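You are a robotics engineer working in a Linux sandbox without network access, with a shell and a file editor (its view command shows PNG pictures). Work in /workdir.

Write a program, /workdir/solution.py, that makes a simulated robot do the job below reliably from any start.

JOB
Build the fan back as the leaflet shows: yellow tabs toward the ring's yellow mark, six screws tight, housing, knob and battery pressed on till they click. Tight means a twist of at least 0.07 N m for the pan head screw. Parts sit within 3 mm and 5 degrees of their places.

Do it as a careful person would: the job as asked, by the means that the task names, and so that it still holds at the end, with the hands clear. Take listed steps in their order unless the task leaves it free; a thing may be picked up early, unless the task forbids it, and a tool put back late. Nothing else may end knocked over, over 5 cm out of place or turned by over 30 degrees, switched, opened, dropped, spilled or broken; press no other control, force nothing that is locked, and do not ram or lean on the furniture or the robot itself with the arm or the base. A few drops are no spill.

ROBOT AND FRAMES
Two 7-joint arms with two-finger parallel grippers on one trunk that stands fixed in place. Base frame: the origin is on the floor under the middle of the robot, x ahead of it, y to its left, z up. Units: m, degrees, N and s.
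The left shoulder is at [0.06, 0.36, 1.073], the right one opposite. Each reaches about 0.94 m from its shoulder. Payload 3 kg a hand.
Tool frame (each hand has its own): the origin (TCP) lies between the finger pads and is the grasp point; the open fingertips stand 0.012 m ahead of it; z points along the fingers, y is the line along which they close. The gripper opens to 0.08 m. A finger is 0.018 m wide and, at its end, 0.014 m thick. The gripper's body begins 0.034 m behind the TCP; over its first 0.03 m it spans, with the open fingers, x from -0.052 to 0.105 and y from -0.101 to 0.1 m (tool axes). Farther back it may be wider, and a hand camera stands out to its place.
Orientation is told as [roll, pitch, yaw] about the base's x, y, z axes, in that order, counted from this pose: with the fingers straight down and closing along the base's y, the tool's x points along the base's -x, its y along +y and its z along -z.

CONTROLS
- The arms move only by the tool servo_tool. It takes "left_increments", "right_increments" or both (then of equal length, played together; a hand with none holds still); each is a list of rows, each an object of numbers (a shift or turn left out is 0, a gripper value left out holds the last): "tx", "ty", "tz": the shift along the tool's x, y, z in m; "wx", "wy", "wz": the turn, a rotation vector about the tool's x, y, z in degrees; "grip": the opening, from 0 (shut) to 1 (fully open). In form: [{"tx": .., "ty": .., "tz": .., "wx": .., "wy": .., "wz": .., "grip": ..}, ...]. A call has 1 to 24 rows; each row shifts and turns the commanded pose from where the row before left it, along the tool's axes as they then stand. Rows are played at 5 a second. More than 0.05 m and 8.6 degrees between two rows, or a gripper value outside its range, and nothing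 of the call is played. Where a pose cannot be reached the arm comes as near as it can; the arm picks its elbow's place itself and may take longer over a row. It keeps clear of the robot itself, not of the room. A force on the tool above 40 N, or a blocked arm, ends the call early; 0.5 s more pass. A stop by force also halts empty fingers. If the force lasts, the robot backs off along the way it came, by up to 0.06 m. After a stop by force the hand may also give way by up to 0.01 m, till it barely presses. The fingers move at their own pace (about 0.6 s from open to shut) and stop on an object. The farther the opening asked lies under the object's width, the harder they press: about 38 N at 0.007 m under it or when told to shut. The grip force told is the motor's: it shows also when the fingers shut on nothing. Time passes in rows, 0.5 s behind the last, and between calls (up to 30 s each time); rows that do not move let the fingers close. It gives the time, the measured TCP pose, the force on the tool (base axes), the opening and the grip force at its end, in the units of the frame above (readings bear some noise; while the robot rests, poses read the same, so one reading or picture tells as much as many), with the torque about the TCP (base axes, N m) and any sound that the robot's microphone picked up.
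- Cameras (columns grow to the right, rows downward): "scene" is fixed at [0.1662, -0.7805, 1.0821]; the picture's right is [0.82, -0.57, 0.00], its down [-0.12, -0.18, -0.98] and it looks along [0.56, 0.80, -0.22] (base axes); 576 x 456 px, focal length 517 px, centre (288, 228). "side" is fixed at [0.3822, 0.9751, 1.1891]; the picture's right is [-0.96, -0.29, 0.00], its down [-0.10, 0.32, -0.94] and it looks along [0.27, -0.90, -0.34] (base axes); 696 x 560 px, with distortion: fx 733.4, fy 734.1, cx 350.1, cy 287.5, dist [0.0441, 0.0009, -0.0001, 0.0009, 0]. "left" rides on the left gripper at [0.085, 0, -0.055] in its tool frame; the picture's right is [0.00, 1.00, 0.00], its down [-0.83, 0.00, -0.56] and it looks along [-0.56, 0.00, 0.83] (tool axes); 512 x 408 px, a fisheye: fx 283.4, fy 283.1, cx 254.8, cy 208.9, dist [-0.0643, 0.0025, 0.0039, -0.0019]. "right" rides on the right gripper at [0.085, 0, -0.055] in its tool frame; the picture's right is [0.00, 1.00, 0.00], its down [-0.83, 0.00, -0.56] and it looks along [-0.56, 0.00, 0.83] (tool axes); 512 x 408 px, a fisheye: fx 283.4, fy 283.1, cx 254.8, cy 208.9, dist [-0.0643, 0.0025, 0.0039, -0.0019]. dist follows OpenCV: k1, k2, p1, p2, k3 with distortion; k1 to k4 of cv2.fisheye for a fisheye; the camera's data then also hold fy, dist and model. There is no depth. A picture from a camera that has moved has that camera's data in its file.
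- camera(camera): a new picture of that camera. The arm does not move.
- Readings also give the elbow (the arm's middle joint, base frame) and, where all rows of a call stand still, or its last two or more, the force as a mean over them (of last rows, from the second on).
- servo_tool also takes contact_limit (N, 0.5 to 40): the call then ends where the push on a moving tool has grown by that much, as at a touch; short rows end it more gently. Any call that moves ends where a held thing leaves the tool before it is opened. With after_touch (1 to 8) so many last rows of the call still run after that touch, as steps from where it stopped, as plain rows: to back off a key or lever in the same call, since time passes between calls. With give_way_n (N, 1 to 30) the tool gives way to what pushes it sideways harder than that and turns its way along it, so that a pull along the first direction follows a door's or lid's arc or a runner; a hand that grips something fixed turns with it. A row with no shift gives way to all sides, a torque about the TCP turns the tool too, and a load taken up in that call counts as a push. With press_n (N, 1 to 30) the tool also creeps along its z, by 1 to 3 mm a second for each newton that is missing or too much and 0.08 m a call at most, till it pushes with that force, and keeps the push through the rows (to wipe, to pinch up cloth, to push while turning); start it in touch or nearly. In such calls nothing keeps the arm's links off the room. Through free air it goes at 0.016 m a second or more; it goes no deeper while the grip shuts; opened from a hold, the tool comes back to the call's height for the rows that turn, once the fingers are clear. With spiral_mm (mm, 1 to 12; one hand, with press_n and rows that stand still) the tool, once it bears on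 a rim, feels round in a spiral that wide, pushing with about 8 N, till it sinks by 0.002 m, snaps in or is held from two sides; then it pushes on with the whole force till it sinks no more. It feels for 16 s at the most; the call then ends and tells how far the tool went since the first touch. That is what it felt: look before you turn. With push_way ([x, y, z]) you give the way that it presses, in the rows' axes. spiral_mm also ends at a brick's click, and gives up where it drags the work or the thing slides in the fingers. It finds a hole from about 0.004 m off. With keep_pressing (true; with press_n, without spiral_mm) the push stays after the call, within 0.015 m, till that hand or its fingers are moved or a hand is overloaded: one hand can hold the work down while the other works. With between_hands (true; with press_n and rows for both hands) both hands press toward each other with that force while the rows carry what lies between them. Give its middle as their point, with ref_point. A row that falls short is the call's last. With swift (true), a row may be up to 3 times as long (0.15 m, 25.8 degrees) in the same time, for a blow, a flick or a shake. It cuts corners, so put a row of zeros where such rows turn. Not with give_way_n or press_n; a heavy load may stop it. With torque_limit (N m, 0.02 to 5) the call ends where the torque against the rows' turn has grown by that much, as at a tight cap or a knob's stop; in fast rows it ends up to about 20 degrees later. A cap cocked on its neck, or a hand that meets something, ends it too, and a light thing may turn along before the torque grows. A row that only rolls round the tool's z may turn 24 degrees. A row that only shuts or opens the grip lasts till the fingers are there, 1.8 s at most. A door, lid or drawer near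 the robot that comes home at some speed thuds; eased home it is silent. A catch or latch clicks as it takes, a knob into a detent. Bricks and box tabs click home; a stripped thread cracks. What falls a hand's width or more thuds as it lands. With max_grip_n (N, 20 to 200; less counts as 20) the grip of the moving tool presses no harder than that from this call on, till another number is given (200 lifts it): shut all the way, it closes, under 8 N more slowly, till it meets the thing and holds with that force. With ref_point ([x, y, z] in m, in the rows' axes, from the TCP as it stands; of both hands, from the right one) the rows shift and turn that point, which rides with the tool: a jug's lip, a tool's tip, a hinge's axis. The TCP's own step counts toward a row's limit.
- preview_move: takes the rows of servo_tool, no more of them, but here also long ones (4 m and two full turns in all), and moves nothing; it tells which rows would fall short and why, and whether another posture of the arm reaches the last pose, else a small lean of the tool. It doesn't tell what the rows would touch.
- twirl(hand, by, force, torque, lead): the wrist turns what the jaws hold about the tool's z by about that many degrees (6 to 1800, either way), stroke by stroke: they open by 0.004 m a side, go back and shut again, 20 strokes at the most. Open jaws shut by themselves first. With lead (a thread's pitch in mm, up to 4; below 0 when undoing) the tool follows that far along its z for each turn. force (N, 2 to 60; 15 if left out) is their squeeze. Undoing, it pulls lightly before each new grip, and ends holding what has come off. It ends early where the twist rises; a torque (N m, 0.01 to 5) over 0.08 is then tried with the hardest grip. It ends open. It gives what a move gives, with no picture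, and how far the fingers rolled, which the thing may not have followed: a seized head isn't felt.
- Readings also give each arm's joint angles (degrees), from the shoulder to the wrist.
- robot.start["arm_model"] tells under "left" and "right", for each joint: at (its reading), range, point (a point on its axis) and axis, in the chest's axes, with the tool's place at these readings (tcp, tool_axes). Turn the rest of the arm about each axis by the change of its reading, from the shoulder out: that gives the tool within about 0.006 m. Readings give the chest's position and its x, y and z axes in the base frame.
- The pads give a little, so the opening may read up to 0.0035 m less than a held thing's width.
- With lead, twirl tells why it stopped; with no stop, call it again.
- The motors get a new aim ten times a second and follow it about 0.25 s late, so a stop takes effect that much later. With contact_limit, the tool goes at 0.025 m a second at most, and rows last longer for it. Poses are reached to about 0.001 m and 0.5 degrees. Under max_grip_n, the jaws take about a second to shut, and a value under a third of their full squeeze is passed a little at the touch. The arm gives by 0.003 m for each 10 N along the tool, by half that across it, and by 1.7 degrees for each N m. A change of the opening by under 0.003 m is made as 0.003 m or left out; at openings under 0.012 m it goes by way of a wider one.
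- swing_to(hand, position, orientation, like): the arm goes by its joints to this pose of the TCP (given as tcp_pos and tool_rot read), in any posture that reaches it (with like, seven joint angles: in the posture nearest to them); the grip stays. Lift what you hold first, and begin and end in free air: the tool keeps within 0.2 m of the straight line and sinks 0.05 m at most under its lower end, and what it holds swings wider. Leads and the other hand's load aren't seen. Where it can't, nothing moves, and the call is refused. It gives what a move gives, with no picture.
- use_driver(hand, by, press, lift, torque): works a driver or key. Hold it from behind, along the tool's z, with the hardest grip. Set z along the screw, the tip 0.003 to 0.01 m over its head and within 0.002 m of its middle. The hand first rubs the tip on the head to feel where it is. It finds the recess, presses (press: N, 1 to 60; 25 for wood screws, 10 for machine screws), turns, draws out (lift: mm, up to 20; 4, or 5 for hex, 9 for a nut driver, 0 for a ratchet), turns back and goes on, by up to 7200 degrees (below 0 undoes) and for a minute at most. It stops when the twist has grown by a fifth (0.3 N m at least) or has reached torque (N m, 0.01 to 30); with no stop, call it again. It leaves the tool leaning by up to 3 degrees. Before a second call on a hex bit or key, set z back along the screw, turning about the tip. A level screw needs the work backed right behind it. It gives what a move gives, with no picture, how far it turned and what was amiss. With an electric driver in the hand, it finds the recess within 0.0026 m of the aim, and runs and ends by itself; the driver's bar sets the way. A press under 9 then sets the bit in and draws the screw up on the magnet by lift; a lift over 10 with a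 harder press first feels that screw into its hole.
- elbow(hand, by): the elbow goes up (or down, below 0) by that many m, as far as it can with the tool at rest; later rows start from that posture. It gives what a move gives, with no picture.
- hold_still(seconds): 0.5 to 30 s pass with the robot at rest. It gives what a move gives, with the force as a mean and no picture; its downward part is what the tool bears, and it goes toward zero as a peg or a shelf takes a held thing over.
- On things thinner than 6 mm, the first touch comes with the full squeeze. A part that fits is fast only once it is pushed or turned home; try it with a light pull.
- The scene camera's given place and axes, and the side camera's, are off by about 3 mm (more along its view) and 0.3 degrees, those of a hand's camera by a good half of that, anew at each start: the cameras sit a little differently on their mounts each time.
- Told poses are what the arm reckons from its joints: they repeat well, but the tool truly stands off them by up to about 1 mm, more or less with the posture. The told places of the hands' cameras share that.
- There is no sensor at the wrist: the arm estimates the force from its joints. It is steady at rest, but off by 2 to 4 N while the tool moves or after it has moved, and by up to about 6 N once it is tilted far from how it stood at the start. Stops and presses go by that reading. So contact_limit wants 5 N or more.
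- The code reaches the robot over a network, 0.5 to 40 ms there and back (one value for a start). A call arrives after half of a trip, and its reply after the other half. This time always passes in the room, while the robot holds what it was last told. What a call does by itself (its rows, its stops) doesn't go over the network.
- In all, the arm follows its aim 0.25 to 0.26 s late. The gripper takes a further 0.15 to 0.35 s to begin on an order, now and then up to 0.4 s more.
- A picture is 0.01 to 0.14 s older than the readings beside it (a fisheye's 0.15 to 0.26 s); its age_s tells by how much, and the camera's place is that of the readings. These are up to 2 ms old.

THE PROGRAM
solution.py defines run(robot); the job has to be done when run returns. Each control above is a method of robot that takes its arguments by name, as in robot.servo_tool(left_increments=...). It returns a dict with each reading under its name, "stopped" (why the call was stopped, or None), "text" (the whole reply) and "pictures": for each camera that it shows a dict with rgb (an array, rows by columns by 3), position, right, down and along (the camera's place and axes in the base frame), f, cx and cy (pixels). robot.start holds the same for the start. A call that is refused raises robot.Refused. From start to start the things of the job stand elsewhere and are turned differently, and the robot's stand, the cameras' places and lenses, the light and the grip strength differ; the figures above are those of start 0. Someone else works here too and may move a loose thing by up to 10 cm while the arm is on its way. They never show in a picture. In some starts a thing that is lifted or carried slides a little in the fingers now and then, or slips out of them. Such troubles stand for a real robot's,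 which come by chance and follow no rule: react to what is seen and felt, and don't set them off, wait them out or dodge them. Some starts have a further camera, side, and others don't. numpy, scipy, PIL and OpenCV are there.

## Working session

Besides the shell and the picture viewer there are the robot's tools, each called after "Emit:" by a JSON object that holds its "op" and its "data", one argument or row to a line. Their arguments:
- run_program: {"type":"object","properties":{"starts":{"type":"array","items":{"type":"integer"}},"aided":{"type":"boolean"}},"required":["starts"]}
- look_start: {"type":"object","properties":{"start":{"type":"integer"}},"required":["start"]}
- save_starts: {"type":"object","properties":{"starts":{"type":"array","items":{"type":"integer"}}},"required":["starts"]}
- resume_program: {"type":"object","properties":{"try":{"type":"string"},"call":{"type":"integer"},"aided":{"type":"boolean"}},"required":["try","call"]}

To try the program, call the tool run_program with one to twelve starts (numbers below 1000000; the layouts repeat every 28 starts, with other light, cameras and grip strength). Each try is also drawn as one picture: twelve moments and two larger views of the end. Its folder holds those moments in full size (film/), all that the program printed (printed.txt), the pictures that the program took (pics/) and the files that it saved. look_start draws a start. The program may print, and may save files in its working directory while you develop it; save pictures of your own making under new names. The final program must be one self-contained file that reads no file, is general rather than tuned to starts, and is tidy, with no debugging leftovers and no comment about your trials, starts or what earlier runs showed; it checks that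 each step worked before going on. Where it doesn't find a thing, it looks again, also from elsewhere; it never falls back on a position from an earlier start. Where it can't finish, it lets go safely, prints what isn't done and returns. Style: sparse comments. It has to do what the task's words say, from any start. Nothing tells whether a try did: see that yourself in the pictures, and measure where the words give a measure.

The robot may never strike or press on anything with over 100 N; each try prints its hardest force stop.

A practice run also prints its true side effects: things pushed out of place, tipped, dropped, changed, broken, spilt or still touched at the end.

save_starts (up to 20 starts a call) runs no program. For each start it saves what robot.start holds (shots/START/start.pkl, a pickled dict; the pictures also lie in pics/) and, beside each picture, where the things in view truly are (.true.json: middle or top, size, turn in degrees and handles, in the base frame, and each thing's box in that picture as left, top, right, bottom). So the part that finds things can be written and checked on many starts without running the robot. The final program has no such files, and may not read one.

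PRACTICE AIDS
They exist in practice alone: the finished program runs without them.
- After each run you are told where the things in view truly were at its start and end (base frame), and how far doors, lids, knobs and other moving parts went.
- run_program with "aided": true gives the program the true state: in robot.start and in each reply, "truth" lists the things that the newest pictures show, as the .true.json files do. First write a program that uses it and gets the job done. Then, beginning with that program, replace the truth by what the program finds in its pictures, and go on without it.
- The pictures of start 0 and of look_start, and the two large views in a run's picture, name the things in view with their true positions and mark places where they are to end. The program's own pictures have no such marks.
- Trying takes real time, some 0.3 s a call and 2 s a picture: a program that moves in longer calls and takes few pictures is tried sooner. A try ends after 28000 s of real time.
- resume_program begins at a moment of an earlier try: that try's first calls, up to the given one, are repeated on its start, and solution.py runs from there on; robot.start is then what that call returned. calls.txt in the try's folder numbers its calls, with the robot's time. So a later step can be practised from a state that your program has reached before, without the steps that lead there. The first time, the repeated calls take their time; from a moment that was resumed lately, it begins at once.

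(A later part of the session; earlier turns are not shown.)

```bash
cd /workdir && cat prog/a_geom.py prog/b_view.py
```

```text
"""Builds the fan back: guard, four screws, handle, two screws, housing, knob and battery."""
from collections import namedtuple
from contextlib import suppress
from functools import cached_property, lru_cache
from itertools import pairwise, product

import cv2
import numpy as np
from scipy import ndimage
from scipy.optimize import minimize
from scipy.spatial import ConvexHull
from scipy.spatial.transform import Rotation

BENCH = 0.75
UP = np.array([0.0, 0.0, 1.0])
FINGERS_DOWN = np.diag([-1.0, 1.0, -1.0])


class Setback(Exception):
    """A step went wrong and may be tried again."""


class NoGrasp(Setback):
    """A thing cannot be taken where it is thought to lie."""


class GiveUp(Exception):
    """The job cannot be finished."""


# Poses are 4 x 4 matrices, lengths metres, angles degrees.

def pose(place=(0, 0, 0), axes=np.eye(3)):
    result = np.eye(4)
    result[:3, :3], result[:3, 3] = axes, place
    return result


def turn(vector):
    return Rotation.from_rotvec(vector, degrees=True).as_matrix()


def flat(place, yaw=0.0):
    return pose(place, turn(UP * yaw))


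def tool_axes(yaw, pitch=0.0, roll=0.0):
    return Rotation.from_euler('xyz', [roll, pitch, yaw], degrees=True).as_matrix() @ FINGERS_DOWN


def tool_angles(tool):
    return Rotation.from_matrix(tool[..., :3, :3] @ FINGERS_DOWN).as_euler('xyz', degrees=True)


def inverse(frame):
    return np.linalg.inv(frame)


def apply(frame, points):
    points = np.asarray(points, float)
    offset = frame[..., :3, 3] if points.ndim == 1 else frame[..., None, :3, 3]
    return points @ np.swapaxes(frame[..., :3, :3], -1, -2) + offset


def shifted(frame, by):
    result = np.array(frame)
    result[..., :3, 3] += by
    return result


def at_height(frame, height):
    result = np.array(frame)
    result[..., 2, 3] = height
    return result


def swivelled(frame, point, vector):
    return pose(point, turn(vector)) @ pose(-np.asarray(point)) @ frame


def yaw_of(frame):
    return np.degrees(np.arctan2(frame[..., 1, 0], frame[..., 0, 0]))


def levelled(frame, height):
    return flat([*frame[:2, 3], height], yaw_of(frame))


def angle_between(a, b):
    trace = np.sum(a[..., :3, :3] * b[..., :3, :3], (-1, -2))
    return np.degrees(np.arccos(np.clip((trace - 1) / 2, -1, 1)))


def length(vector):
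    return np.linalg.norm(vector, axis=-1)


def apart(a, b):
    return length(a[..., :3, 3] - b[..., :3, 3])


def wrap(angle, period=360.0):
    return (angle + period / 2) % period - period / 2


# Weights on log(r, g, b) that rise from a solid's surroundings to the solid.
ANY = (0.0, 0.0, 0.0)
DARK = (-0.33, -0.34, -0.33)
LIGHT = (0.33, 0.34, 0.33)
WARM = (1.4, -0.7, -0.7)
YELLOW = (0.9, 0.5, -1.0)
BLUE = (-0.3, -1.3, 1.8)


class Solid:
    """A convex piece. Its outline is looked for in pictures if it has a tone."""

    def __init__(self, points, tone=None, opaque=True):
        self.points, self.tone, self.opaque = np.array(points, float), tone, opaque
        hull = ConvexHull(self.points)
        self.planes = np.unique(hull.equations.round(6), axis=0)
        edges = [(np.delete(hull.simplices[i], k), (i, j))
                 for i, row in enumerate(hull.neighbors) for k, j in enumerate(row)
                 if i < j and hull.equations[i, :3] @ hull.equations[j, :3] < 0.9999]
        self.ends = self.points[[ends for ends, _ in edges]]
        self.sides = hull.equations[[list(sides) for _, sides in edges]]

    def moved(self, frame):
        return Solid(apply(frame, self.points), self.tone, self.opaque)

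    def distance(self, points):
        return (points @ self.planes[:, :3].T + self.planes[:, 3]).max(-1)

    def outline(self, eye):
        facing = self.sides @ np.append(eye, 1) > 0
        return self.ends[facing[:, 0] != facing[:, 1]]

    def hides(self, points, eye, margin):
        start = points @ self.planes[:, :3].T + self.planes[:, 3] - margin
        slope = (eye - points) @ self.planes[:, :3].T + 1e-12
        crossing = -start / slope
        return np.where(slope < 0, crossing, 0).max(1) < np.where(slope > 0, crossing, 1).min(1)


# The builders below take millimetres.

def box(x, y, z, tone=None, corner=0.0):
    outline = [(x[i] - np.sign(i - .5) * corner * (1 - np.cos(a)), y[j] - np.sign(j - .5) * corner * (1 - np.sin(a)))
               for i in (0, 1) for j in (0, 1) for a in np.radians([0, 45, 90])]
    return Solid(np.array([(*point, level) for point in outline for level in z]) / 1000, tone)


def lathe(profile, tone=None, at=(0, 0), facets=20, opaque=True):
    angles = np.arange(facets) * 2 * np.pi / facets
    points = [(at[0] + r * np.cos(a), at[1] + r * np.sin(a), z) for z, r in profile for a in angles]
    return Solid(np.array(points) / 1000, tone, opaque)


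def bore(x, y, z, radius, tone=DARK):
    return lathe([(z + .25, radius), (z + .3, radius)], tone, (x, y), 12)


def rod(a, b, radius, tone=None):
    ball = np.array([v / length(v) for v in np.array(list(product((-1, 0, 1), repeat=3))) if v.any()]) * radius
    return Solid(np.vstack([ball + a, ball + b]) / 1000, tone)


def arc(radii, angles, z, tone=None):
    points = [(r * np.cos(a), r * np.sin(a), level) for r in radii for a in np.radians(angles) for level in z]
    return Solid(np.array(points) / 1000, tone)


def round_about(solids, yaws):
    return [solid.moved(flat((0, 0, 0), yaw)) for yaw in yaws for solid in solids]


def handle_half(side):
    y = 45 * side
    return [box((-19.5, 19.5), (y - 9, y + 9), (0, 2.3), ANY, 2), box((-19, -3), (y - 8, y + 8), (2, 10), ANY),
            bore(10, y, 2.3, 2.6, ANY), rod((-11, y, 8), (-11, y, 22), 6.2, ANY),
            rod((-11, y, 22), (-11, 41 * side, 33.5), 6.2, ANY),
            rod((-11, 41 * side, 33.5), (-11, 34 * side, 39), 6.2, ANY)]


# Each thing's frame has its origin under its middle. In the fan's parts, -x points to the yellow mark.
BLOCK_HOLES = [(x, y, 20) for x in (-15, 15) for y in (-30, 0, 30)]
SHAPES = {
    'block': [box((-30, 30), (-45, 45), (0, 20), BLUE, 2), *(bore(*hole, 2.15) for hole in BLOCK_HOLES)],
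    'stand': [box((-35, 35), (-95, 95), (0, 70), WARM), bore(0, 42, 70, 4.5), lathe([(70, 3), (100, 3)], at=(0, -42)),
              lathe([(100, 11), (165, 15), (188, 14), (196, 8)], YELLOW, (0, -42))],
    'driver': [Solid(np.vstack([box((-21, 21), (-21, 21), (116, 215), corner=7).points,
                                box((-17, 17), (-17, 17), (114, 220), corner=4).points]), WARM),
               lathe([(86, 9), (114, 19)]), box((-30, 30), (-5, 5), (97, 107)), lathe([(0, .7), (5, 3), (86, 3)], ANY)],
    'jig': [box((-156, 156), (-156, 156), (0, 12), corner=25),
            *round_about([box((139, 155), (-24, 24), (12, 29)), lathe([(12, 9), (16, 9)], at=(135, 135))],
                         (0, 90, 180, 270))],
    'ring': [*(arc((122, 138), (a, a + 7.5), (0, 27), DARK) for a in np.arange(0, 360, 7.5)),
             arc((123.5, 136.5), (172, 188), (27.3, 27.5), YELLOW),
             *round_about([box((122, 138), (-12, 12), (27, 32))], (45, 135, 225, 315))],
    'guard': [lathe([(0, 120.5), (20, 120.5), (40, 115), (52, 100), (58, 60)], facets=48, opaque=False),
              lathe([(57, 36), (58.5, 36)], ANY, facets=32), box((-22, 22), (-18, 18), (58.9, 73.3), ANY),
              *(box((-103.3, -56.7), (y - 12.7, y + 12.7), (55, 74), YELLOW) for y in (-45, 45)),
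              *round_about([box((122.5, 139.5), (-7.7, 7.7), (5, 6.5), ANY), bore(130, 0, 6.5, 2.5)],
                           (45, 135, 225, 315))],
    'handle': [*handle_half(1), *handle_half(-1), rod((-11, -34, 39), (-11, 34, 39), 6.2, ANY)],
    'housing': [box((-53.5, 53.5), (-27.5, 27.5), (0, 24), ANY, 4),
                lathe([(24.4, 3), (31, 3), (33, 1.5)], LIGHT, (-36, 0), 12),
                *(box(x, (-25, 25), (24.4, 33), ANY) for x in ((-11, -6.5), (48.5, 53))),
                *(box((-11, 53), y, (24.4, 33), ANY) for y in ((-25, -20.5), (20.5, 25))),
                *(box((13, 29), (y - 1.3, y + 1.3), (24.4, 24.6), LIGHT) for y in (-10, 0, 10))],
    'knob': [lathe([(0, 11.6), (17, 11.6)], WARM)],
    'battery': [box((-27, 27), (-20, 20), (0, 8), ANY), box((-32.5, 32.5), (-25.5, 25.5), (8, 18), ANY, 4),
                box((-31, 31), (-24, 24), (18, 43.5), ANY, 4)],
    'screw': [lathe([(0, 1.9), (12, 1.9)], ANY, facets=12), lathe([(12, 4.1), (16, 4.1), (18, 2.7)], ANY, facets=12)],
}
DRIVER_SEAT = pose((0, 0.042, 0.006))
SHAPES['full stand'] = SHAPES['stand'] + [solid.moved(DRIVER_SEAT) for solid in SHAPES['driver']]


@lru_cache
def finger_solids(opening):
    half = opening * 500
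    return round_about([box((-9, 9), (half, half + 13.5), (-8, 12)),
                        box((-10.5, 10.5), (half + 2, half + 25), (-34, -8))], (0, 180))


HAND_SOLIDS = [
    Solid([(x * s, y * t, z) for x, y, z in [(.02, .102, -.034), (.031, .104, -.075), (.031, .1, -.102)]
           for s in (-1, 1) for t in (-1, 1)]),
    box((-53, -20), (-17, 17), (-80, -41)), box((76, 113), (-16, 16), (-82, -46)),
    rod((30, 0, -105), (95, 0, -64), 9), lathe([(-100, 46), (-295, 46)], facets=12),
    box((-46, 46), (-100, 100), (-145, -105), corner=40),
]


def surface_points(solids, spacing):
    points = []
    for solid in solids:
        for a, b, c in solid.points[ConvexHull(solid.points).simplices]:
            n = int(2 * max(length(a - b), length(b - c), length(c - a)) / spacing) + 1
            i, j = np.triu_indices(n + 1)
            points.append(a + np.outer(i, b - a) / n + np.outer(n - j, c - a) / n)
    points = np.vstack([solid.points for solid in solids] + points)
    return points[np.unique(np.round(points / spacing), axis=0, return_index=True)[1]]


def radius_of(solids):
    return max(length(solid.points[:, :2]).max() for solid in solids)


class Thing:
    """Something on the bench. With a carrier (a hand or another thing), `local` is its pose in that."""

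    def __init__(self, kind, local, solids=None):
        self.kind, self.local, self.carrier = kind, local, None
        self.solids = SHAPES[kind] if solids is None else solids

    @property
    def pose(self):
        return self.local if self.carrier is None else self.carrier.pose @ self.local

    @property
    def place(self):
        return self.pose[:3, 3]

    def put(self, frame, carrier=None):
        self.local, self.carrier = frame if carrier is None else inverse(carrier.pose) @ frame, carrier

    def rides_on(self, other):
        if isinstance(self.carrier, Thing) and self.carrier.rides_on(other):
            return True
        return other is not None and other in (self, self.carrier)


LENS = pose((0.085, 0, -0.055), turn((0, -34.22, 0)) @ turn((0, 0, 90)))


class View:
    """A picture from a hand's fisheye camera."""

    def __init__(self, picture, opening, lens_shift):
        self.rgb = np.ascontiguousarray(picture['rgb']).astype(np.float32)
        self.axes = Rotation.from_matrix(np.array([picture[k] for k in ('right', 'down', 'along')]).T).as_matrix()
        self.tool, self.opening = pose(picture['position'], self.axes) @ inverse(LENS), opening
        self.eye = apply(self.tool, LENS[:3, 3] + lens_shift)
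        self.focal = np.array([picture['f'], picture['fy']])
        self.centre = np.array([picture['cx'], picture['cy']])
        self.bend = np.array([*picture['dist'][3::-1], 1.0])
        self.log = np.log(cv2.GaussianBlur(self.rgb, (0, 0), 0.7) + 14)

    def pixel(self, points):
        seen = (points - self.eye) @ self.axes
        radius = np.hypot(seen[..., 0], seen[..., 1]) + 1e-12
        angle = np.minimum(np.arctan2(radius, seen[..., 2]), 1.5)
        return seen[..., :2] * (angle * np.polyval(self.bend, angle ** 2) / radius)[..., None] * self.focal + self.centre

    def ray(self, pixels):
        offset = (pixels - self.centre) / self.focal
        angle = radius = length(offset) + 1e-12
        for _ in range(8):
            angle = radius / np.polyval(self.bend, np.minimum(angle, 1.5) ** 2)
        return np.concatenate([offset * (np.sin(angle) / radius)[..., None], np.cos(angle)[..., None]], -1) @ self.axes.T

    def point(self, pixels, height):
        ray = self.ray(pixels)
        return self.eye + ray * ((height - self.eye[2]) / ray[..., 2])[..., None]

    def frames(self, pixels, border=3):
        inside = np.all((pixels >= border) & (pixels < np.array(self.rgb.shape[1::-1]) - border), -1)
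        return inside & (length((pixels - self.centre) / self.focal) < 0.95)

    @cached_property
    def open_pixels(self):
        """1 where the picture shows the room, 0 where it shows the hand itself or nothing."""
        pixels = np.dstack(np.meshgrid(*map(np.arange, self.rgb.shape[1::-1])))
        mask = self.frames(pixels).astype(np.uint8)
        mask[(self.ray(pixels) @ self.tool[:3, :3]) @ (0.36, 0, 0.93) < 0] = 0
        for solid in finger_solids(self.opening):
            cv2.fillConvexPoly(mask, cv2.convexHull(self.pixel(apply(self.tool, solid.points)).astype(np.int32)), 0)
        return cv2.erode(mask, np.ones((7, 7), np.uint8)).astype(np.float32)

    @cached_property
    def colours(self):
        red, blue = self.log[..., 0] - self.log[..., 1], self.log[..., 2] - self.log[..., 1]
        light = self.log.mean(2) - np.median(self.log[-8:, 200:312])
        tests = {'blue': (blue > 0.19) & (red < -0.15), 'mat': red < -0.36, 'orange': red > 0.33,
                 'yellow': blue < -0.66, 'wood': (blue < -0.2) & (red > 0), 'pale': light > -0.12, 'grey': red < 9}
        label = np.argmax(list(tests.values()), 0)
        return {name: (label == i) * self.open_pixels for i, name in enumerate(tests)}

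    def sample(self, image, points):
        return cv2.remap(image, self.pixel(points).astype(np.float32), None, cv2.INTER_LINEAR)
```

```bash
cd /workdir && cat prog/b_wsight.py prog/c_arm.py
```

```text
def edge_points(view, ends, inside, spacing=3.0):
    """Points along edges, with their normals in the picture, which point towards `inside`."""
    span = np.cumsum(np.append(0, np.minimum(length(np.diff(view.pixel(ends), axis=1))[:, 0], 500) + 1e-9))
    at = np.arange(spacing / 2, span[-1], spacing)
    index = np.searchsorted(span, at) - 1
    along = ends[index, 1] - ends[index, 0]
    points = ends[index, 0] + along * ((at - span[index]) / np.diff(span)[index])[:, None]
    pixels = view.pixel(points)
    normals = (view.pixel(points + along * 0.01) - pixels)[:, ::-1] * (1, -1)
    inward = np.sum(normals * (view.pixel(points + (inside - points) * 0.01) - pixels), 1)
    return points, normals * (np.sign(inward) / length(normals))[:, None]


def visible_outline(view, solids, frame, others):
    """Points, normals and tones of the part of an outline that the view should show."""
    eye = apply(inverse(frame), view.eye)
    pieces = []
    for number, solid in enumerate(solids):
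        if solid.tone is not None:
            points, normals = edge_points(view, apply(frame, solid.outline(eye)), apply(frame, solid.points.mean(0)))
            pieces.append(np.hstack([points, normals, np.tile([*solid.tone, number], (len(points), 1))]))
    found = np.vstack(pieces)
    found = found[view.frames(view.pixel(found[:, :3]), 4)]
    column, row = view.pixel(found[:, :3]).astype(int).T
    found = found[view.open_pixels[row, column] > 0]
    for group, place in [(solids, frame)] + [(other.solids, other.pose) for other in others]:
        points, eye = apply(inverse(place), found[:, :3]), apply(inverse(place), view.eye)
        hidden = np.zeros(len(found), bool)
        for number, solid in enumerate(group):
            if solid.opaque:
                hidden |= solid.hides(points, eye, 0.0002) & (found[:, 8] != number) if place is frame \
                    else solid.hides(points, eye, -0.001)
        found = found[~hidden]
    return found[:, :3], found[:, 3:5], found[:, 5:8]


def edge_strength(view, points, normals, tones, reach, step):
    """From 0 to 1, how much of an edge there is at each step along each normal."""
    offsets = np.arange(-reach, reach + 1) * step
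    line = view.pixel(points)[:, None] + normals[:, None] * offsets[:, None]
    colour = sum(cv2.remap(view.rgb, (line + side * normals[:, None, ::-1] * (1, -1)).astype(np.float32), None,
                           cv2.INTER_LINEAR, borderMode=cv2.BORDER_REPLICATE) for side in (-1, 0, 1)) / 3
    level = ndimage.gaussian_filter1d(colour, 2.5 / step, 1) + 14
    rise = ndimage.gaussian_filter1d(colour, 0.7 / step, 1, order=1) / step / level
    grey = rise.mean(2)
    either = np.sqrt(grey ** 2 + 3 * np.sum((rise - grey[..., None]) ** 2, 2))
    signed = np.maximum(np.einsum('ijk,ik->ij', rise, tones), 0)
    strength = np.where(tones.any(1)[:, None], signed, either) * level.mean(2)
    return strength / (ndimage.maximum_filter1d(strength, int(5 / step) | 1, 1) + 0.04 * level.mean(2))


def align(outline, frame, views, motions, pivot=(0, 0, 0)):
    """Moves a frame by up to each of the motions (shift, turn) until its outline lies on edges."""
    motions = np.array(motions, float)
    count = {1: 41, 2: 25, 3: 15}.get(len(motions), 9)
    trials = np.array(list(product(np.linspace(-1, 1, count), repeat=len(motions))), np.float32)
    for _ in range(4):
        centre, score, total = apply(frame, pivot), np.zeros(len(trials)), 0
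        for view in views:
            points, normals, tones = outline(view, frame)
            if len(points) < 6:
                continue
            points, normals, tones = (a[::len(a) // 400 + 1] for a in (points, normals, tones))
            moves = motions[:, None, :3] + np.cross(np.radians(motions[:, None, 3:]), points - centre)
            rates = np.sum((view.pixel(points + moves * 0.01) - view.pixel(points)) * normals, 2) * 100
            widest = np.abs(rates).sum(0).max()
            step = np.clip(widest / 30, 0.12, 1.0)
            reach = int((widest + 6) / step)
            strength = edge_strength(view, points, normals, tones, reach, step)
            blur = np.median(length(rates.T)) / count / step
            strength = ndimage.gaussian_filter1d(strength, max(0.6 * blur, 0.01), 1)
            score += strength[np.arange(len(points)), np.rint(trials @ rates / step).astype(int) + reach].sum(1)
            total += len(points)
        if not total:
            return frame, 0.0
        move = trials[np.argmax(score / total - 0.002 * length(trials) ** 2)] @ motions
        frame = shifted(swivelled(frame, centre, move[3:]), move[:3])
        motions = motions / 3.3
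    return frame, score.max() / total


def sliding(shift, yaw=0):
    return [(shift, 0, 0, 0, 0, 0), (0, shift, 0, 0, 0, 0)] + [(0, 0, 0, 0, 0, yaw)] * bool(yaw)


def fit(solids, frame, views, motions, others=(), pivot=(0, 0, 0)):
    return align(lambda view, trial: visible_outline(view, solids, trial, others), frame, views, motions, pivot)


PAD_EDGES = np.array([[(9, 40.5, 9.4), (9, 48.5, 9.4)], [(9, 49.2, 8.5), (9, 49.2, -4.5)],
                      [(9, 47.3, -6.3), (9, 40.0, -14.0)], [(9, 38.5, -14.7), (9, 33.5, -14.7)]]) / 1000


def lens_shift(view):
    """How far a camera sits from its told place, from where it shows the pads of the open fingers."""
    def pads(_, tool):
        found = [edge_points(view, apply(tool, PAD_EDGES * (1, side, 1)), apply(tool, (0.009, 0.041 * side, -0.003)), 1.5)
                 for side in (1, -1)]
        points, normals = map(np.vstack, zip(*found))
        return points, normals, np.tile(DARK, (len(points), 1))
    axes = view.tool[:3, :3]
    motions = [(*axes @ shift, 0, 0, 0) for shift in [(0, .007, 0), (.004, 0, .0055), (-.008, 0, .006)]]
    return (view.tool - align(pads, view.tool, [view], motions)[0])[:3, 3] @ axes


def plane_points(centre, half, cell, height):
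    x, y = (centre[i] + np.arange(-int(half[i] / cell), int(half[i] / cell) + 1) * cell for i in (0, 1))
    return np.stack(np.meshgrid(x, y, [height]), -1)[:, :, 0].astype(np.float32)


def shadow(view, corners, points):
    """The polygon that a solid covers in a horizontal grid, in sixteenths of a cell."""
    drop = np.maximum(view.eye[2] - corners[:, 2], 0.01)
    cast = view.eye + (corners - view.eye) * ((view.eye[2] - points[0, 0, 2]) / drop)[:, None]
    cell = points[0, 1, 0] - points[0, 0, 0]
    return cv2.convexHull(np.rint((cast - points[0, 0])[:, :2] / cell * 16).astype(np.int32))


def unhidden(view, points, others):
    """1 at the points of a horizontal grid that none of the others hides."""
    clear = np.ones(points.shape[:2], np.uint8)
    for thing in others:
        frame = thing.pose
        for solid in thing.solids:
            corners = apply(frame, solid.points)
            if corners[:, 2].max() > points[0, 0, 2] - 0.002:
                corners[:, 2] = np.maximum(corners[:, 2], points[0, 0, 2] - 0.003)
                cv2.fillConvexPoly(clear, shadow(view, corners, points), 0, shift=4)
    return clear


def votes(views, points, colour, others):
    """For each point, how many views show that colour, the mat, and anything at all."""
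    return sum(view.sample(np.dstack([view.colours[colour], view.colours['mat'], view.open_pixels]), points)
               * unhidden(view, points, others)[..., None] for view in views)


def off_mat(views, points, others):
    """Where the views show neither the mat nor one of the others, specks aside."""
    _, mat, seen = np.moveaxis(votes(views, points, 'mat', others), 2, 0)
    return ndimage.binary_opening(mat < 0.4 * seen, np.ones((5, 5)))


def backdrop(points, foreign, behind):
    """Wedges that cover what stands at the back of the mat, such as the leaflet."""
    wedges = []
    for line, taken in zip(points[::3], foreign[::3] & (points[::3, :, 0] > behind)):
        if taken.any():
            x, y, _ = line[taken.argmax()]
            wedges.append(Solid([(x + back, y + side, BENCH + up) for side in (-0.02, 0.02)
                                 for back, up in ((-0.005, 0), (0.17, 0.27), (0.2, 0.27), (0.2, 0))]))
    return wedges


# The colours of each kind's cross-sections, by their height in mm.
CUES = {
    'block': [(12, 'blue')], 'full stand': [(62, 'wood'), (135, 'orange'), (160, 'yellow'), (212, 'orange')],
    'ring': [(20, 'grey'), (27.4, 'yellow')],
    'guard': [(66, 'yellow'), (66, 'grey')], 'housing': [(14, 'grey')], 'battery': [(16, 'grey'), (38, 'grey')],
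    'handle': [(1.5, 'grey'), (39, 'grey')], 'knob': [(10, 'orange')],
}


def likely_poses(kind, views, centre, half, floor, others, count=4):
    """The best matches of a kind's cross-sections with the colours seen."""
    cell, yaws = 0.003, np.arange(0, 360, 10 if kind != 'knob' else 360)
    radius = radius_of(SHAPES[kind]) + 0.012
    scores = 0
    for height, colour in CUES[kind]:
        points = plane_points(centre, half, cell, floor + height / 1000)
        seen = votes(views, points, colour, others)
        seen = seen[..., 0] / (seen @ np.float32([0.7, 1.7, 0.3]) + 0.1)
        patch = plane_points((0, 0), (radius, radius), cell, height / 1000)
        inside = np.any([solid.distance(patch) < 0 for solid in SHAPES[kind]
                         if solid.tone and (solid.tone == YELLOW) == (colour == 'yellow')], 0)
        border = ndimage.binary_dilation(inside, iterations=3) & ~inside
        pattern = (inside / inside.sum() - border / border.sum()).astype(np.float32)
        middle = (len(pattern) // 2,) * 2
        scores += np.array([cv2.filter2D(seen, -1, cv2.warpAffine(
            pattern, cv2.getRotationMatrix2D(middle, -float(yaw), 1), pattern.shape)) for yaw in yaws])
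    scores /= len(CUES[kind])
    for _ in range(count):
        k, row, column = np.unravel_index(scores.argmax(), scores.shape)
        yield flat([*points[row, column, :2], floor], yaws[k]), scores[k, row, column]
        scores[np.abs(wrap(yaws - yaws[k])) < 45, max(row - 6, 0):row + 7, max(column - 6, 0):column + 7] = -1


def best_views(views, point, count=4):
    seeing = [view for view in views if view.sample(view.open_pixels, point[None, None])[0, 0] > 0.5]
    return sorted(seeing, key=lambda view: length(view.eye - point))[:count]


def find(kind, views, centre, half, floor, others):
    """The pose of a thing of that kind in the region, or None."""
    solids, results = SHAPES[kind], []
    for frame, match in likely_poses(kind, views, centre, half, floor, others):
        if match > 0.2:
            for shift in (max(0.01, radius_of(solids) / 10), 0.006):
                frame, score = fit(solids, frame, best_views(views, frame[:3, 3]), sliding(shift, 7), others)
            results.append((score + 0.3 * match, score, match, frame))
    if results:
        _, score, match, frame = max(results, key=lambda result: result[0])
        note('find', kind, [np.round(r[1:3], 2).tolist() for r in results])
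        if score > 0.42:
            return frame
    return None


def label_is_reversed(view, battery):
    """The battery's large lettering belongs on its +y half."""
    top = view.sample(view.log.mean(2), apply(battery, plane_points((0, 0), (0.021, 0.015), 0.0003, 0.044)))
    ink = np.abs(top - np.median(top, 0)).mean(1)
    return ink[len(ink) // 2:].sum() < ink[:len(ink) // 2].sum()


# A screw's frame has its origin at the tip. `foot` is the point under its head on what bears it.

def lying_screw(foot, heading=0.0):
    return flat(foot + UP * 0.0041, heading) @ pose(axes=turn((0, -79.1, 0))) @ pose((0, 0, -0.012))


def standing_screw(foot):
    return pose(foot - UP * 0.008)


def inverted_screw(foot):
    return pose(foot + UP * 0.018, turn((180, 0, 0)))


def metal_map(view, points, support, others):
    """How grey each point looks against what it lies on (the mat if support is None), and where that shows."""
    cell = points[0, 1, 0] - points[0, 0, 0]
    clear = unhidden(view, points, others)
    if support is not None:
        corners = apply(support.pose, support.solids[0].points)
        top = shadow(view, corners[corners[:, 2] > BENCH + 0.005], points)
        clear &= cv2.fillConvexPoly(np.zeros_like(clear), top, 1, shift=4)
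    clear = cv2.erode(clear, np.ones((int(0.0024 / cell) + 2 | 1,) * 2, np.uint8)) > 0
    clear &= view.sample(view.open_pixels, points) > 0.99
    colour = 'mat' if support is None else 'blue' if support.kind == 'block' else 'wood'
    ground = clear & (view.sample(view.colours[colour], points) > 0.9)
    if ground.sum() < 50:
        return np.zeros(clear.shape, np.float32), ground
    rgb = view.sample(view.rgb, points) + 3
    tint = rgb / rgb.sum(2, keepdims=True)
    usual = np.median(tint[ground], 0)
    return np.clip((tint - usual) @ (1 / 3 - usual) / np.sum((1 / 3 - usual) ** 2), 0, 0.85) * clear, clear


def top_of(support):
    return BENCH + (0 if support is None else support.solids[0].points[:, 2].max())


def screw_spots(views, centre, half, support, others):
    """Places where the views show a speck of metal, the clearest first."""
    points = plane_points(centre, half, 0.001, top_of(support) + 0.003)
    metal, weight = 0, 1e-6
    for view in views:
        grey, clear = metal_map(view, points, support, others)
        worth = clear * (view.eye[2] - BENCH) ** 2 / length(points - view.eye) ** 5 / 20
        metal, weight = metal + cv2.GaussianBlur(grey, (0, 0), 1.5) * worth, weight + worth
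    metal = metal / (weight + 0.05)
    labels, _ = ndimage.label(metal > 0.33)
    spots = []
    for number, area in enumerate(ndimage.find_objects(labels), 1):
        amount = metal[area] * (labels[area] == number)
        if amount.sum() > 12 and max(amount.shape) < 42:
            spots.append((amount.sum(), np.tensordot(amount, points[area], 2) / amount.sum()))
    note('spots', [int(s[0]) for s in spots])
    return [spot for _, spot in sorted(spots, key=lambda item: -item[0])]


def fit_screw(view, spot, support, others):
    """The pose of a screw near the spot, and how well it matches."""
    floor = top_of(support)
    points = plane_points(spot, (0.03, 0.03), 0.0003, floor + 0.003)
    metal, clear = metal_map(view, points, support, others)
    clear &= ~ndimage.maximum_filter(ndimage.minimum_filter(metal > 0.35, 40), 70)
    nearby = cv2.GaussianBlur(metal * clear, (0, 0), 9) * np.exp(-(length(points - spot) / 0.025) ** 2)
    if nearby.max() < 0.12:
        return None, 0.0
    middle = np.append(points.reshape(-1, 3)[nearby.argmax(), :2], floor)
    clear &= length(points - middle) < 0.018

    def placed(x, build):
        return build(middle + (x[0] / 1000, x[1] / 1000, 0), *np.multiply(x[2:], 10))

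    def mismatch(x, build=lying_screw):
        drawn = np.zeros(metal.shape, np.uint8)
        for solid in SHAPES['screw']:
            corners = np.maximum(apply(placed(x, build), solid.points), (-np.inf, -np.inf, floor))
            cv2.fillConvexPoly(drawn, shadow(view, corners, points), 255, cv2.LINE_AA, 4)
        drawn = cv2.GaussianBlur(drawn.astype(np.float32), (0, 0), 1.5)
        if not drawn[clear].any():
            return 0.0
        return -np.corrcoef(drawn[clear], metal[clear])[0, 1] * (drawn[clear].sum() / drawn.sum()) ** 0.3

    x, y, heading = min(([np.cos(h * np.pi / 18), np.sin(h * np.pi / 18), h] for h in np.arange(0, 36, 1.5)), key=mismatch)
    starts = [([x, y, heading], lying_screw, 0), ([x * 4, y * 4, heading + 18], lying_screw, 0), ([0, 0], inverted_screw, 0)]
    if support is not None and support.kind == 'block':
        offsets = (apply(support.pose, np.array(BLOCK_HOLES) / 1000) - middle)[:, :2] * 1000
        starts += [(offset, standing_screw, 0.04) for offset in offsets if length(offset) < 14]
    results = []
    for start, build, bonus in starts:
        result = minimize(mismatch, start, (build,), 'Nelder-Mead', options={
            'initial_simplex': np.vstack([start, start + np.eye(len(start))]), 'xatol': 0.03, 'fatol': 1e-3})
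        if build is not standing_screw or length(result.x - start) < 6:
            results.append((placed(start if build is standing_screw else result.x, build), bonus - result.fun))
    note('screw fit', [round(r[1], 2) for r in results])
    return max(results, key=lambda result: result[1])


class Chain:
    """The kinematics of one arm, for many poses at once."""

    def __init__(self, model, chest):
        self.at, self.limits = np.array(model['at']), np.array(model['range']) + (1.0, -1.0)
        self.limits[3, 0] = 34
        self.axes = np.array(model['axis']) @ chest[:3, :3].T
        self.axes /= length(self.axes)[:, None]
        self.points = apply(chest, model['point'])
        self.tool = chest @ pose(model['tcp'], Rotation.from_matrix(np.array(model['tool_axes']).T).as_matrix())
        self.shoulder = self.points[1]
        self.base_sense, self.roll_sense = np.sign(self.axes[0, 2]), -np.sign(self.axes[6] @ self.tool[:3, 2])

    def bearing(self, tools):
        offset = tools[..., :3, 3] - self.shoulder
        return np.degrees(np.arctan2(offset[..., 1], offset[..., 0]))

    def forward(self, joints):
        frame = np.tile(np.eye(4), (len(joints), 1, 1))
        axes, points = [], []
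        for axis, point, angle in zip(self.axes, self.points, (joints - self.at).T):
            axes.append(frame[:, :3, :3] @ axis)
            points.append(apply(frame, point))
            step = np.tile(np.eye(4), (len(joints), 1, 1))
            step[:, :3, :3] = turn(np.outer(angle, axis))
            step[:, :3, 3] = point - step[:, :3, :3] @ point
            frame = frame @ step
        return frame @ self.tool, np.stack(axes, 1), np.stack(points, 1)

    def solve(self, tools, spare=3, near=None):
        """Joint angles, near the given ones or else with the elbow on top, and whether they reach the poses."""
        low, high = self.limits[:, 0] + spare, self.limits[:, 1] - spare
        bearing, middle = self.bearing(tools), self.limits[6].mean()
        joints = np.tile([0.0, 20.0, 0.0, 100.0, 0.0, 60.0, 0.0], (len(tools), 1))
        joints[:, 0] = bearing * self.base_sense
        joints[:, 6] = middle + wrap((tool_angles(tools)[:, 2] - bearing) * self.roll_sense - middle)
        if near is not None:
            joints[:] = near
        free = np.tile([1.0, 1, near is not None, 1, 1, 1, 1], (len(tools), 1))
        for count in range(28):
            reached, axes, points = self.forward(joints)
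            twist = Rotation.from_matrix(tools[:, :3, :3] @ np.swapaxes(reached[:, :3, :3], 1, 2)).as_rotvec()
            error = np.hstack([tools[:, :3, 3] - reached[:, :3, 3], twist * 0.3])
            if length(error).max() < 1e-4:
                break
            rates = np.concatenate([np.cross(axes, reached[:, None, :3, 3] - points), axes * 0.3], 2) * free[..., None]
            gram = np.swapaxes(rates, 1, 2) @ rates + np.eye(6) * (2e-5 + 0.05 * length(error) ** 2)[:, None, None]
            step = np.degrees((rates @ np.linalg.solve(gram, error[..., None]))[..., 0])
            wanted = joints + step / np.maximum(1, np.abs(step).max(1) / 25)[:, None]
            joints = np.clip(wanted, low, high)
            if count >= 10:
                free = ((joints > low) & (joints < high)).astype(float)
        return joints, (length(error) < 5e-4) & (np.abs(joints[:, 2]) < 40)

    def strain(self, joints):
        room = np.minimum(joints - self.limits[:, 0], self.limits[:, 1] - joints)
        return np.sum(np.maximum(1 - room / 16, 0) ** 2, 1) * 2.5 + (joints[:, 2] / 30) ** 2

    def underside(self, joints):
        """Points under the wrist and the forearm."""
        _, axes, points = self.forward(joints)
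        wrist, elbow, across = points[:, 5], points[:, 3], axes[:, 5]
        centres = np.stack([wrist + (elbow - wrist) * along + across * side
                            for along in (0, .15, .3, .5, .7) for side in (-.075, 0, .075)], 1)
        ball = np.array([v / length(v) for v in np.array(list(product((-1, 0, 1), (-1, 0, 1), (-1, 0)))) if v.any()])
        return (centres[:, :, None] + ball * 0.056).reshape(len(joints), -1, 3)


class Hand:
    """One arm with its gripper. `aim` is the pose that it was last told to take."""

    def __init__(self, link, side):
        self.link, self.side = link, side
        start = link.reply
        self.chain = Chain(start['arm_model'][side], pose(start['chest position'], np.array(start['chest axes']).T))
        self.aim = self.pose
        self.lens_shift, self.grasp = np.zeros(3), None

    def reading(self, name):
        return np.array(self.link.reply[f'{self.side}_{name}'], float)

    @property
    def pose(self):
        roll, pitch, yaw = self.reading('tool_rot')
        return pose(self.reading('tcp_pos'), tool_axes(yaw, pitch, roll))

    @property
    def width(self):
        return float(self.reading('width'))

    @staticmethod
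    def rows(start, end, pace=0.045):
        spin = Rotation.from_matrix(start[:3, :3].T @ end[:3, :3]).as_rotvec(degrees=True)
        count = int(max(1, np.ceil(apart(start, end) / pace), np.ceil(length(spin) / 8.4)))
        shifts = [(end - start)[:3, 3] / count @ start[:3, :3] @ turn(spin * i / count) for i in range(count)]
        return [dict(zip(('tx', 'ty', 'tz', 'wx', 'wy', 'wz'), map(float, [*shift, *spin / count]))) for shift in shifts]

    def play(self, rows, **options):
        for first in range(0, len(rows), 24):
            reply = self.link.call('servo_tool', **{f'{self.side}_increments': rows[first:first + 24]}, **options)
            why = reply['stopped'] or ''
            if 'out of reach' in reply['text']:
                self.aim = self.pose
                raise Setback(f'the {self.side} arm fell short')
            if 'left the tool' in why or 'passed its limit' in why or 'blocked' in why or why and not options:
                self.aim = self.pose
                raise Setback(why)
            if why:
                break
        return reply

    def follow(self, end, pace=0.03):
        if not np.allclose(self.aim, end):
            rows, self.aim = self.rows(self.aim, end, pace), end
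            self.play(rows)

    def swing(self, tool, joints):
        reply = self.link.call('swing_to', hand=self.side, position=tool[:3, 3].tolist(),
                               orientation=tool_angles(tool).tolist(), like=joints.tolist())
        note('swung', tool, joints)
        self.aim = tool
        if reply['stopped'] or apart(self.pose, tool) > 0.01:
            self.aim = self.pose
            raise Setback(reply['stopped'] or f'the {self.side} arm fell short')

    def lift(self, by, pace=0.015):
        self.follow(shifted(self.aim, UP * by), pace)

    def settle(self, points, tolerance=0.0006):
        """Corrects the hand until those points of the tool stand where they were told to."""
        for _ in range(3):
            if length(apply(self.aim, points) - apply(self.pose, points)).max() < tolerance:
                break
            self.play([{key: 0.8 * value for key, value in row.items()} for row in self.rows(self.pose, self.aim)])

    def catch_up(self):
        self.aim = at_height(self.aim, self.pose[2, 3])

    def lower(self, height, pace=0.003, force=6):
        """Goes down until the TCP is at that height; tells whether it touched something first."""
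        end = at_height(self.aim, height)
        rows, self.aim = self.rows(self.aim, end, pace), end
        touched = self.play(rows, contact_limit=force)['stopped'] is not None
        if touched:
            self.catch_up()
        return touched

    def press(self, force, rows=5, **options):
        reply = self.play([{'tz': 0.0}] * rows, press_n=force, push_way=(-self.aim[2, :3]).tolist(), **options)
        if reply['stopped']:
            self.aim = self.pose
        self.catch_up()
        return reply

    def grip(self, opening):
        self.play([{'grip': float(np.clip(opening / 0.08, 0, 1))}])

    def open_wide(self):
        if self.width < 0.078:
            self.grip(0.08)

    def picture(self):
        self.play([{'tz': 0.0}])
        picture = self.link.call('camera', camera=self.side)['pictures'][self.side]
        return View(picture, self.width, self.lens_shift)


class Link:
    """The robot, and its newest readings."""

    def __init__(self, robot):
        self.robot, self.reply = robot, dict(robot.start)

    def call(self, name, **arguments):
        try:
            reply = getattr(self.robot, name)(**arguments)
        except self.robot.Refused as refusal:
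            raise Setback(f'{name} was refused: {refusal}') from refusal
        self.reply.update(reply)
        return reply
```

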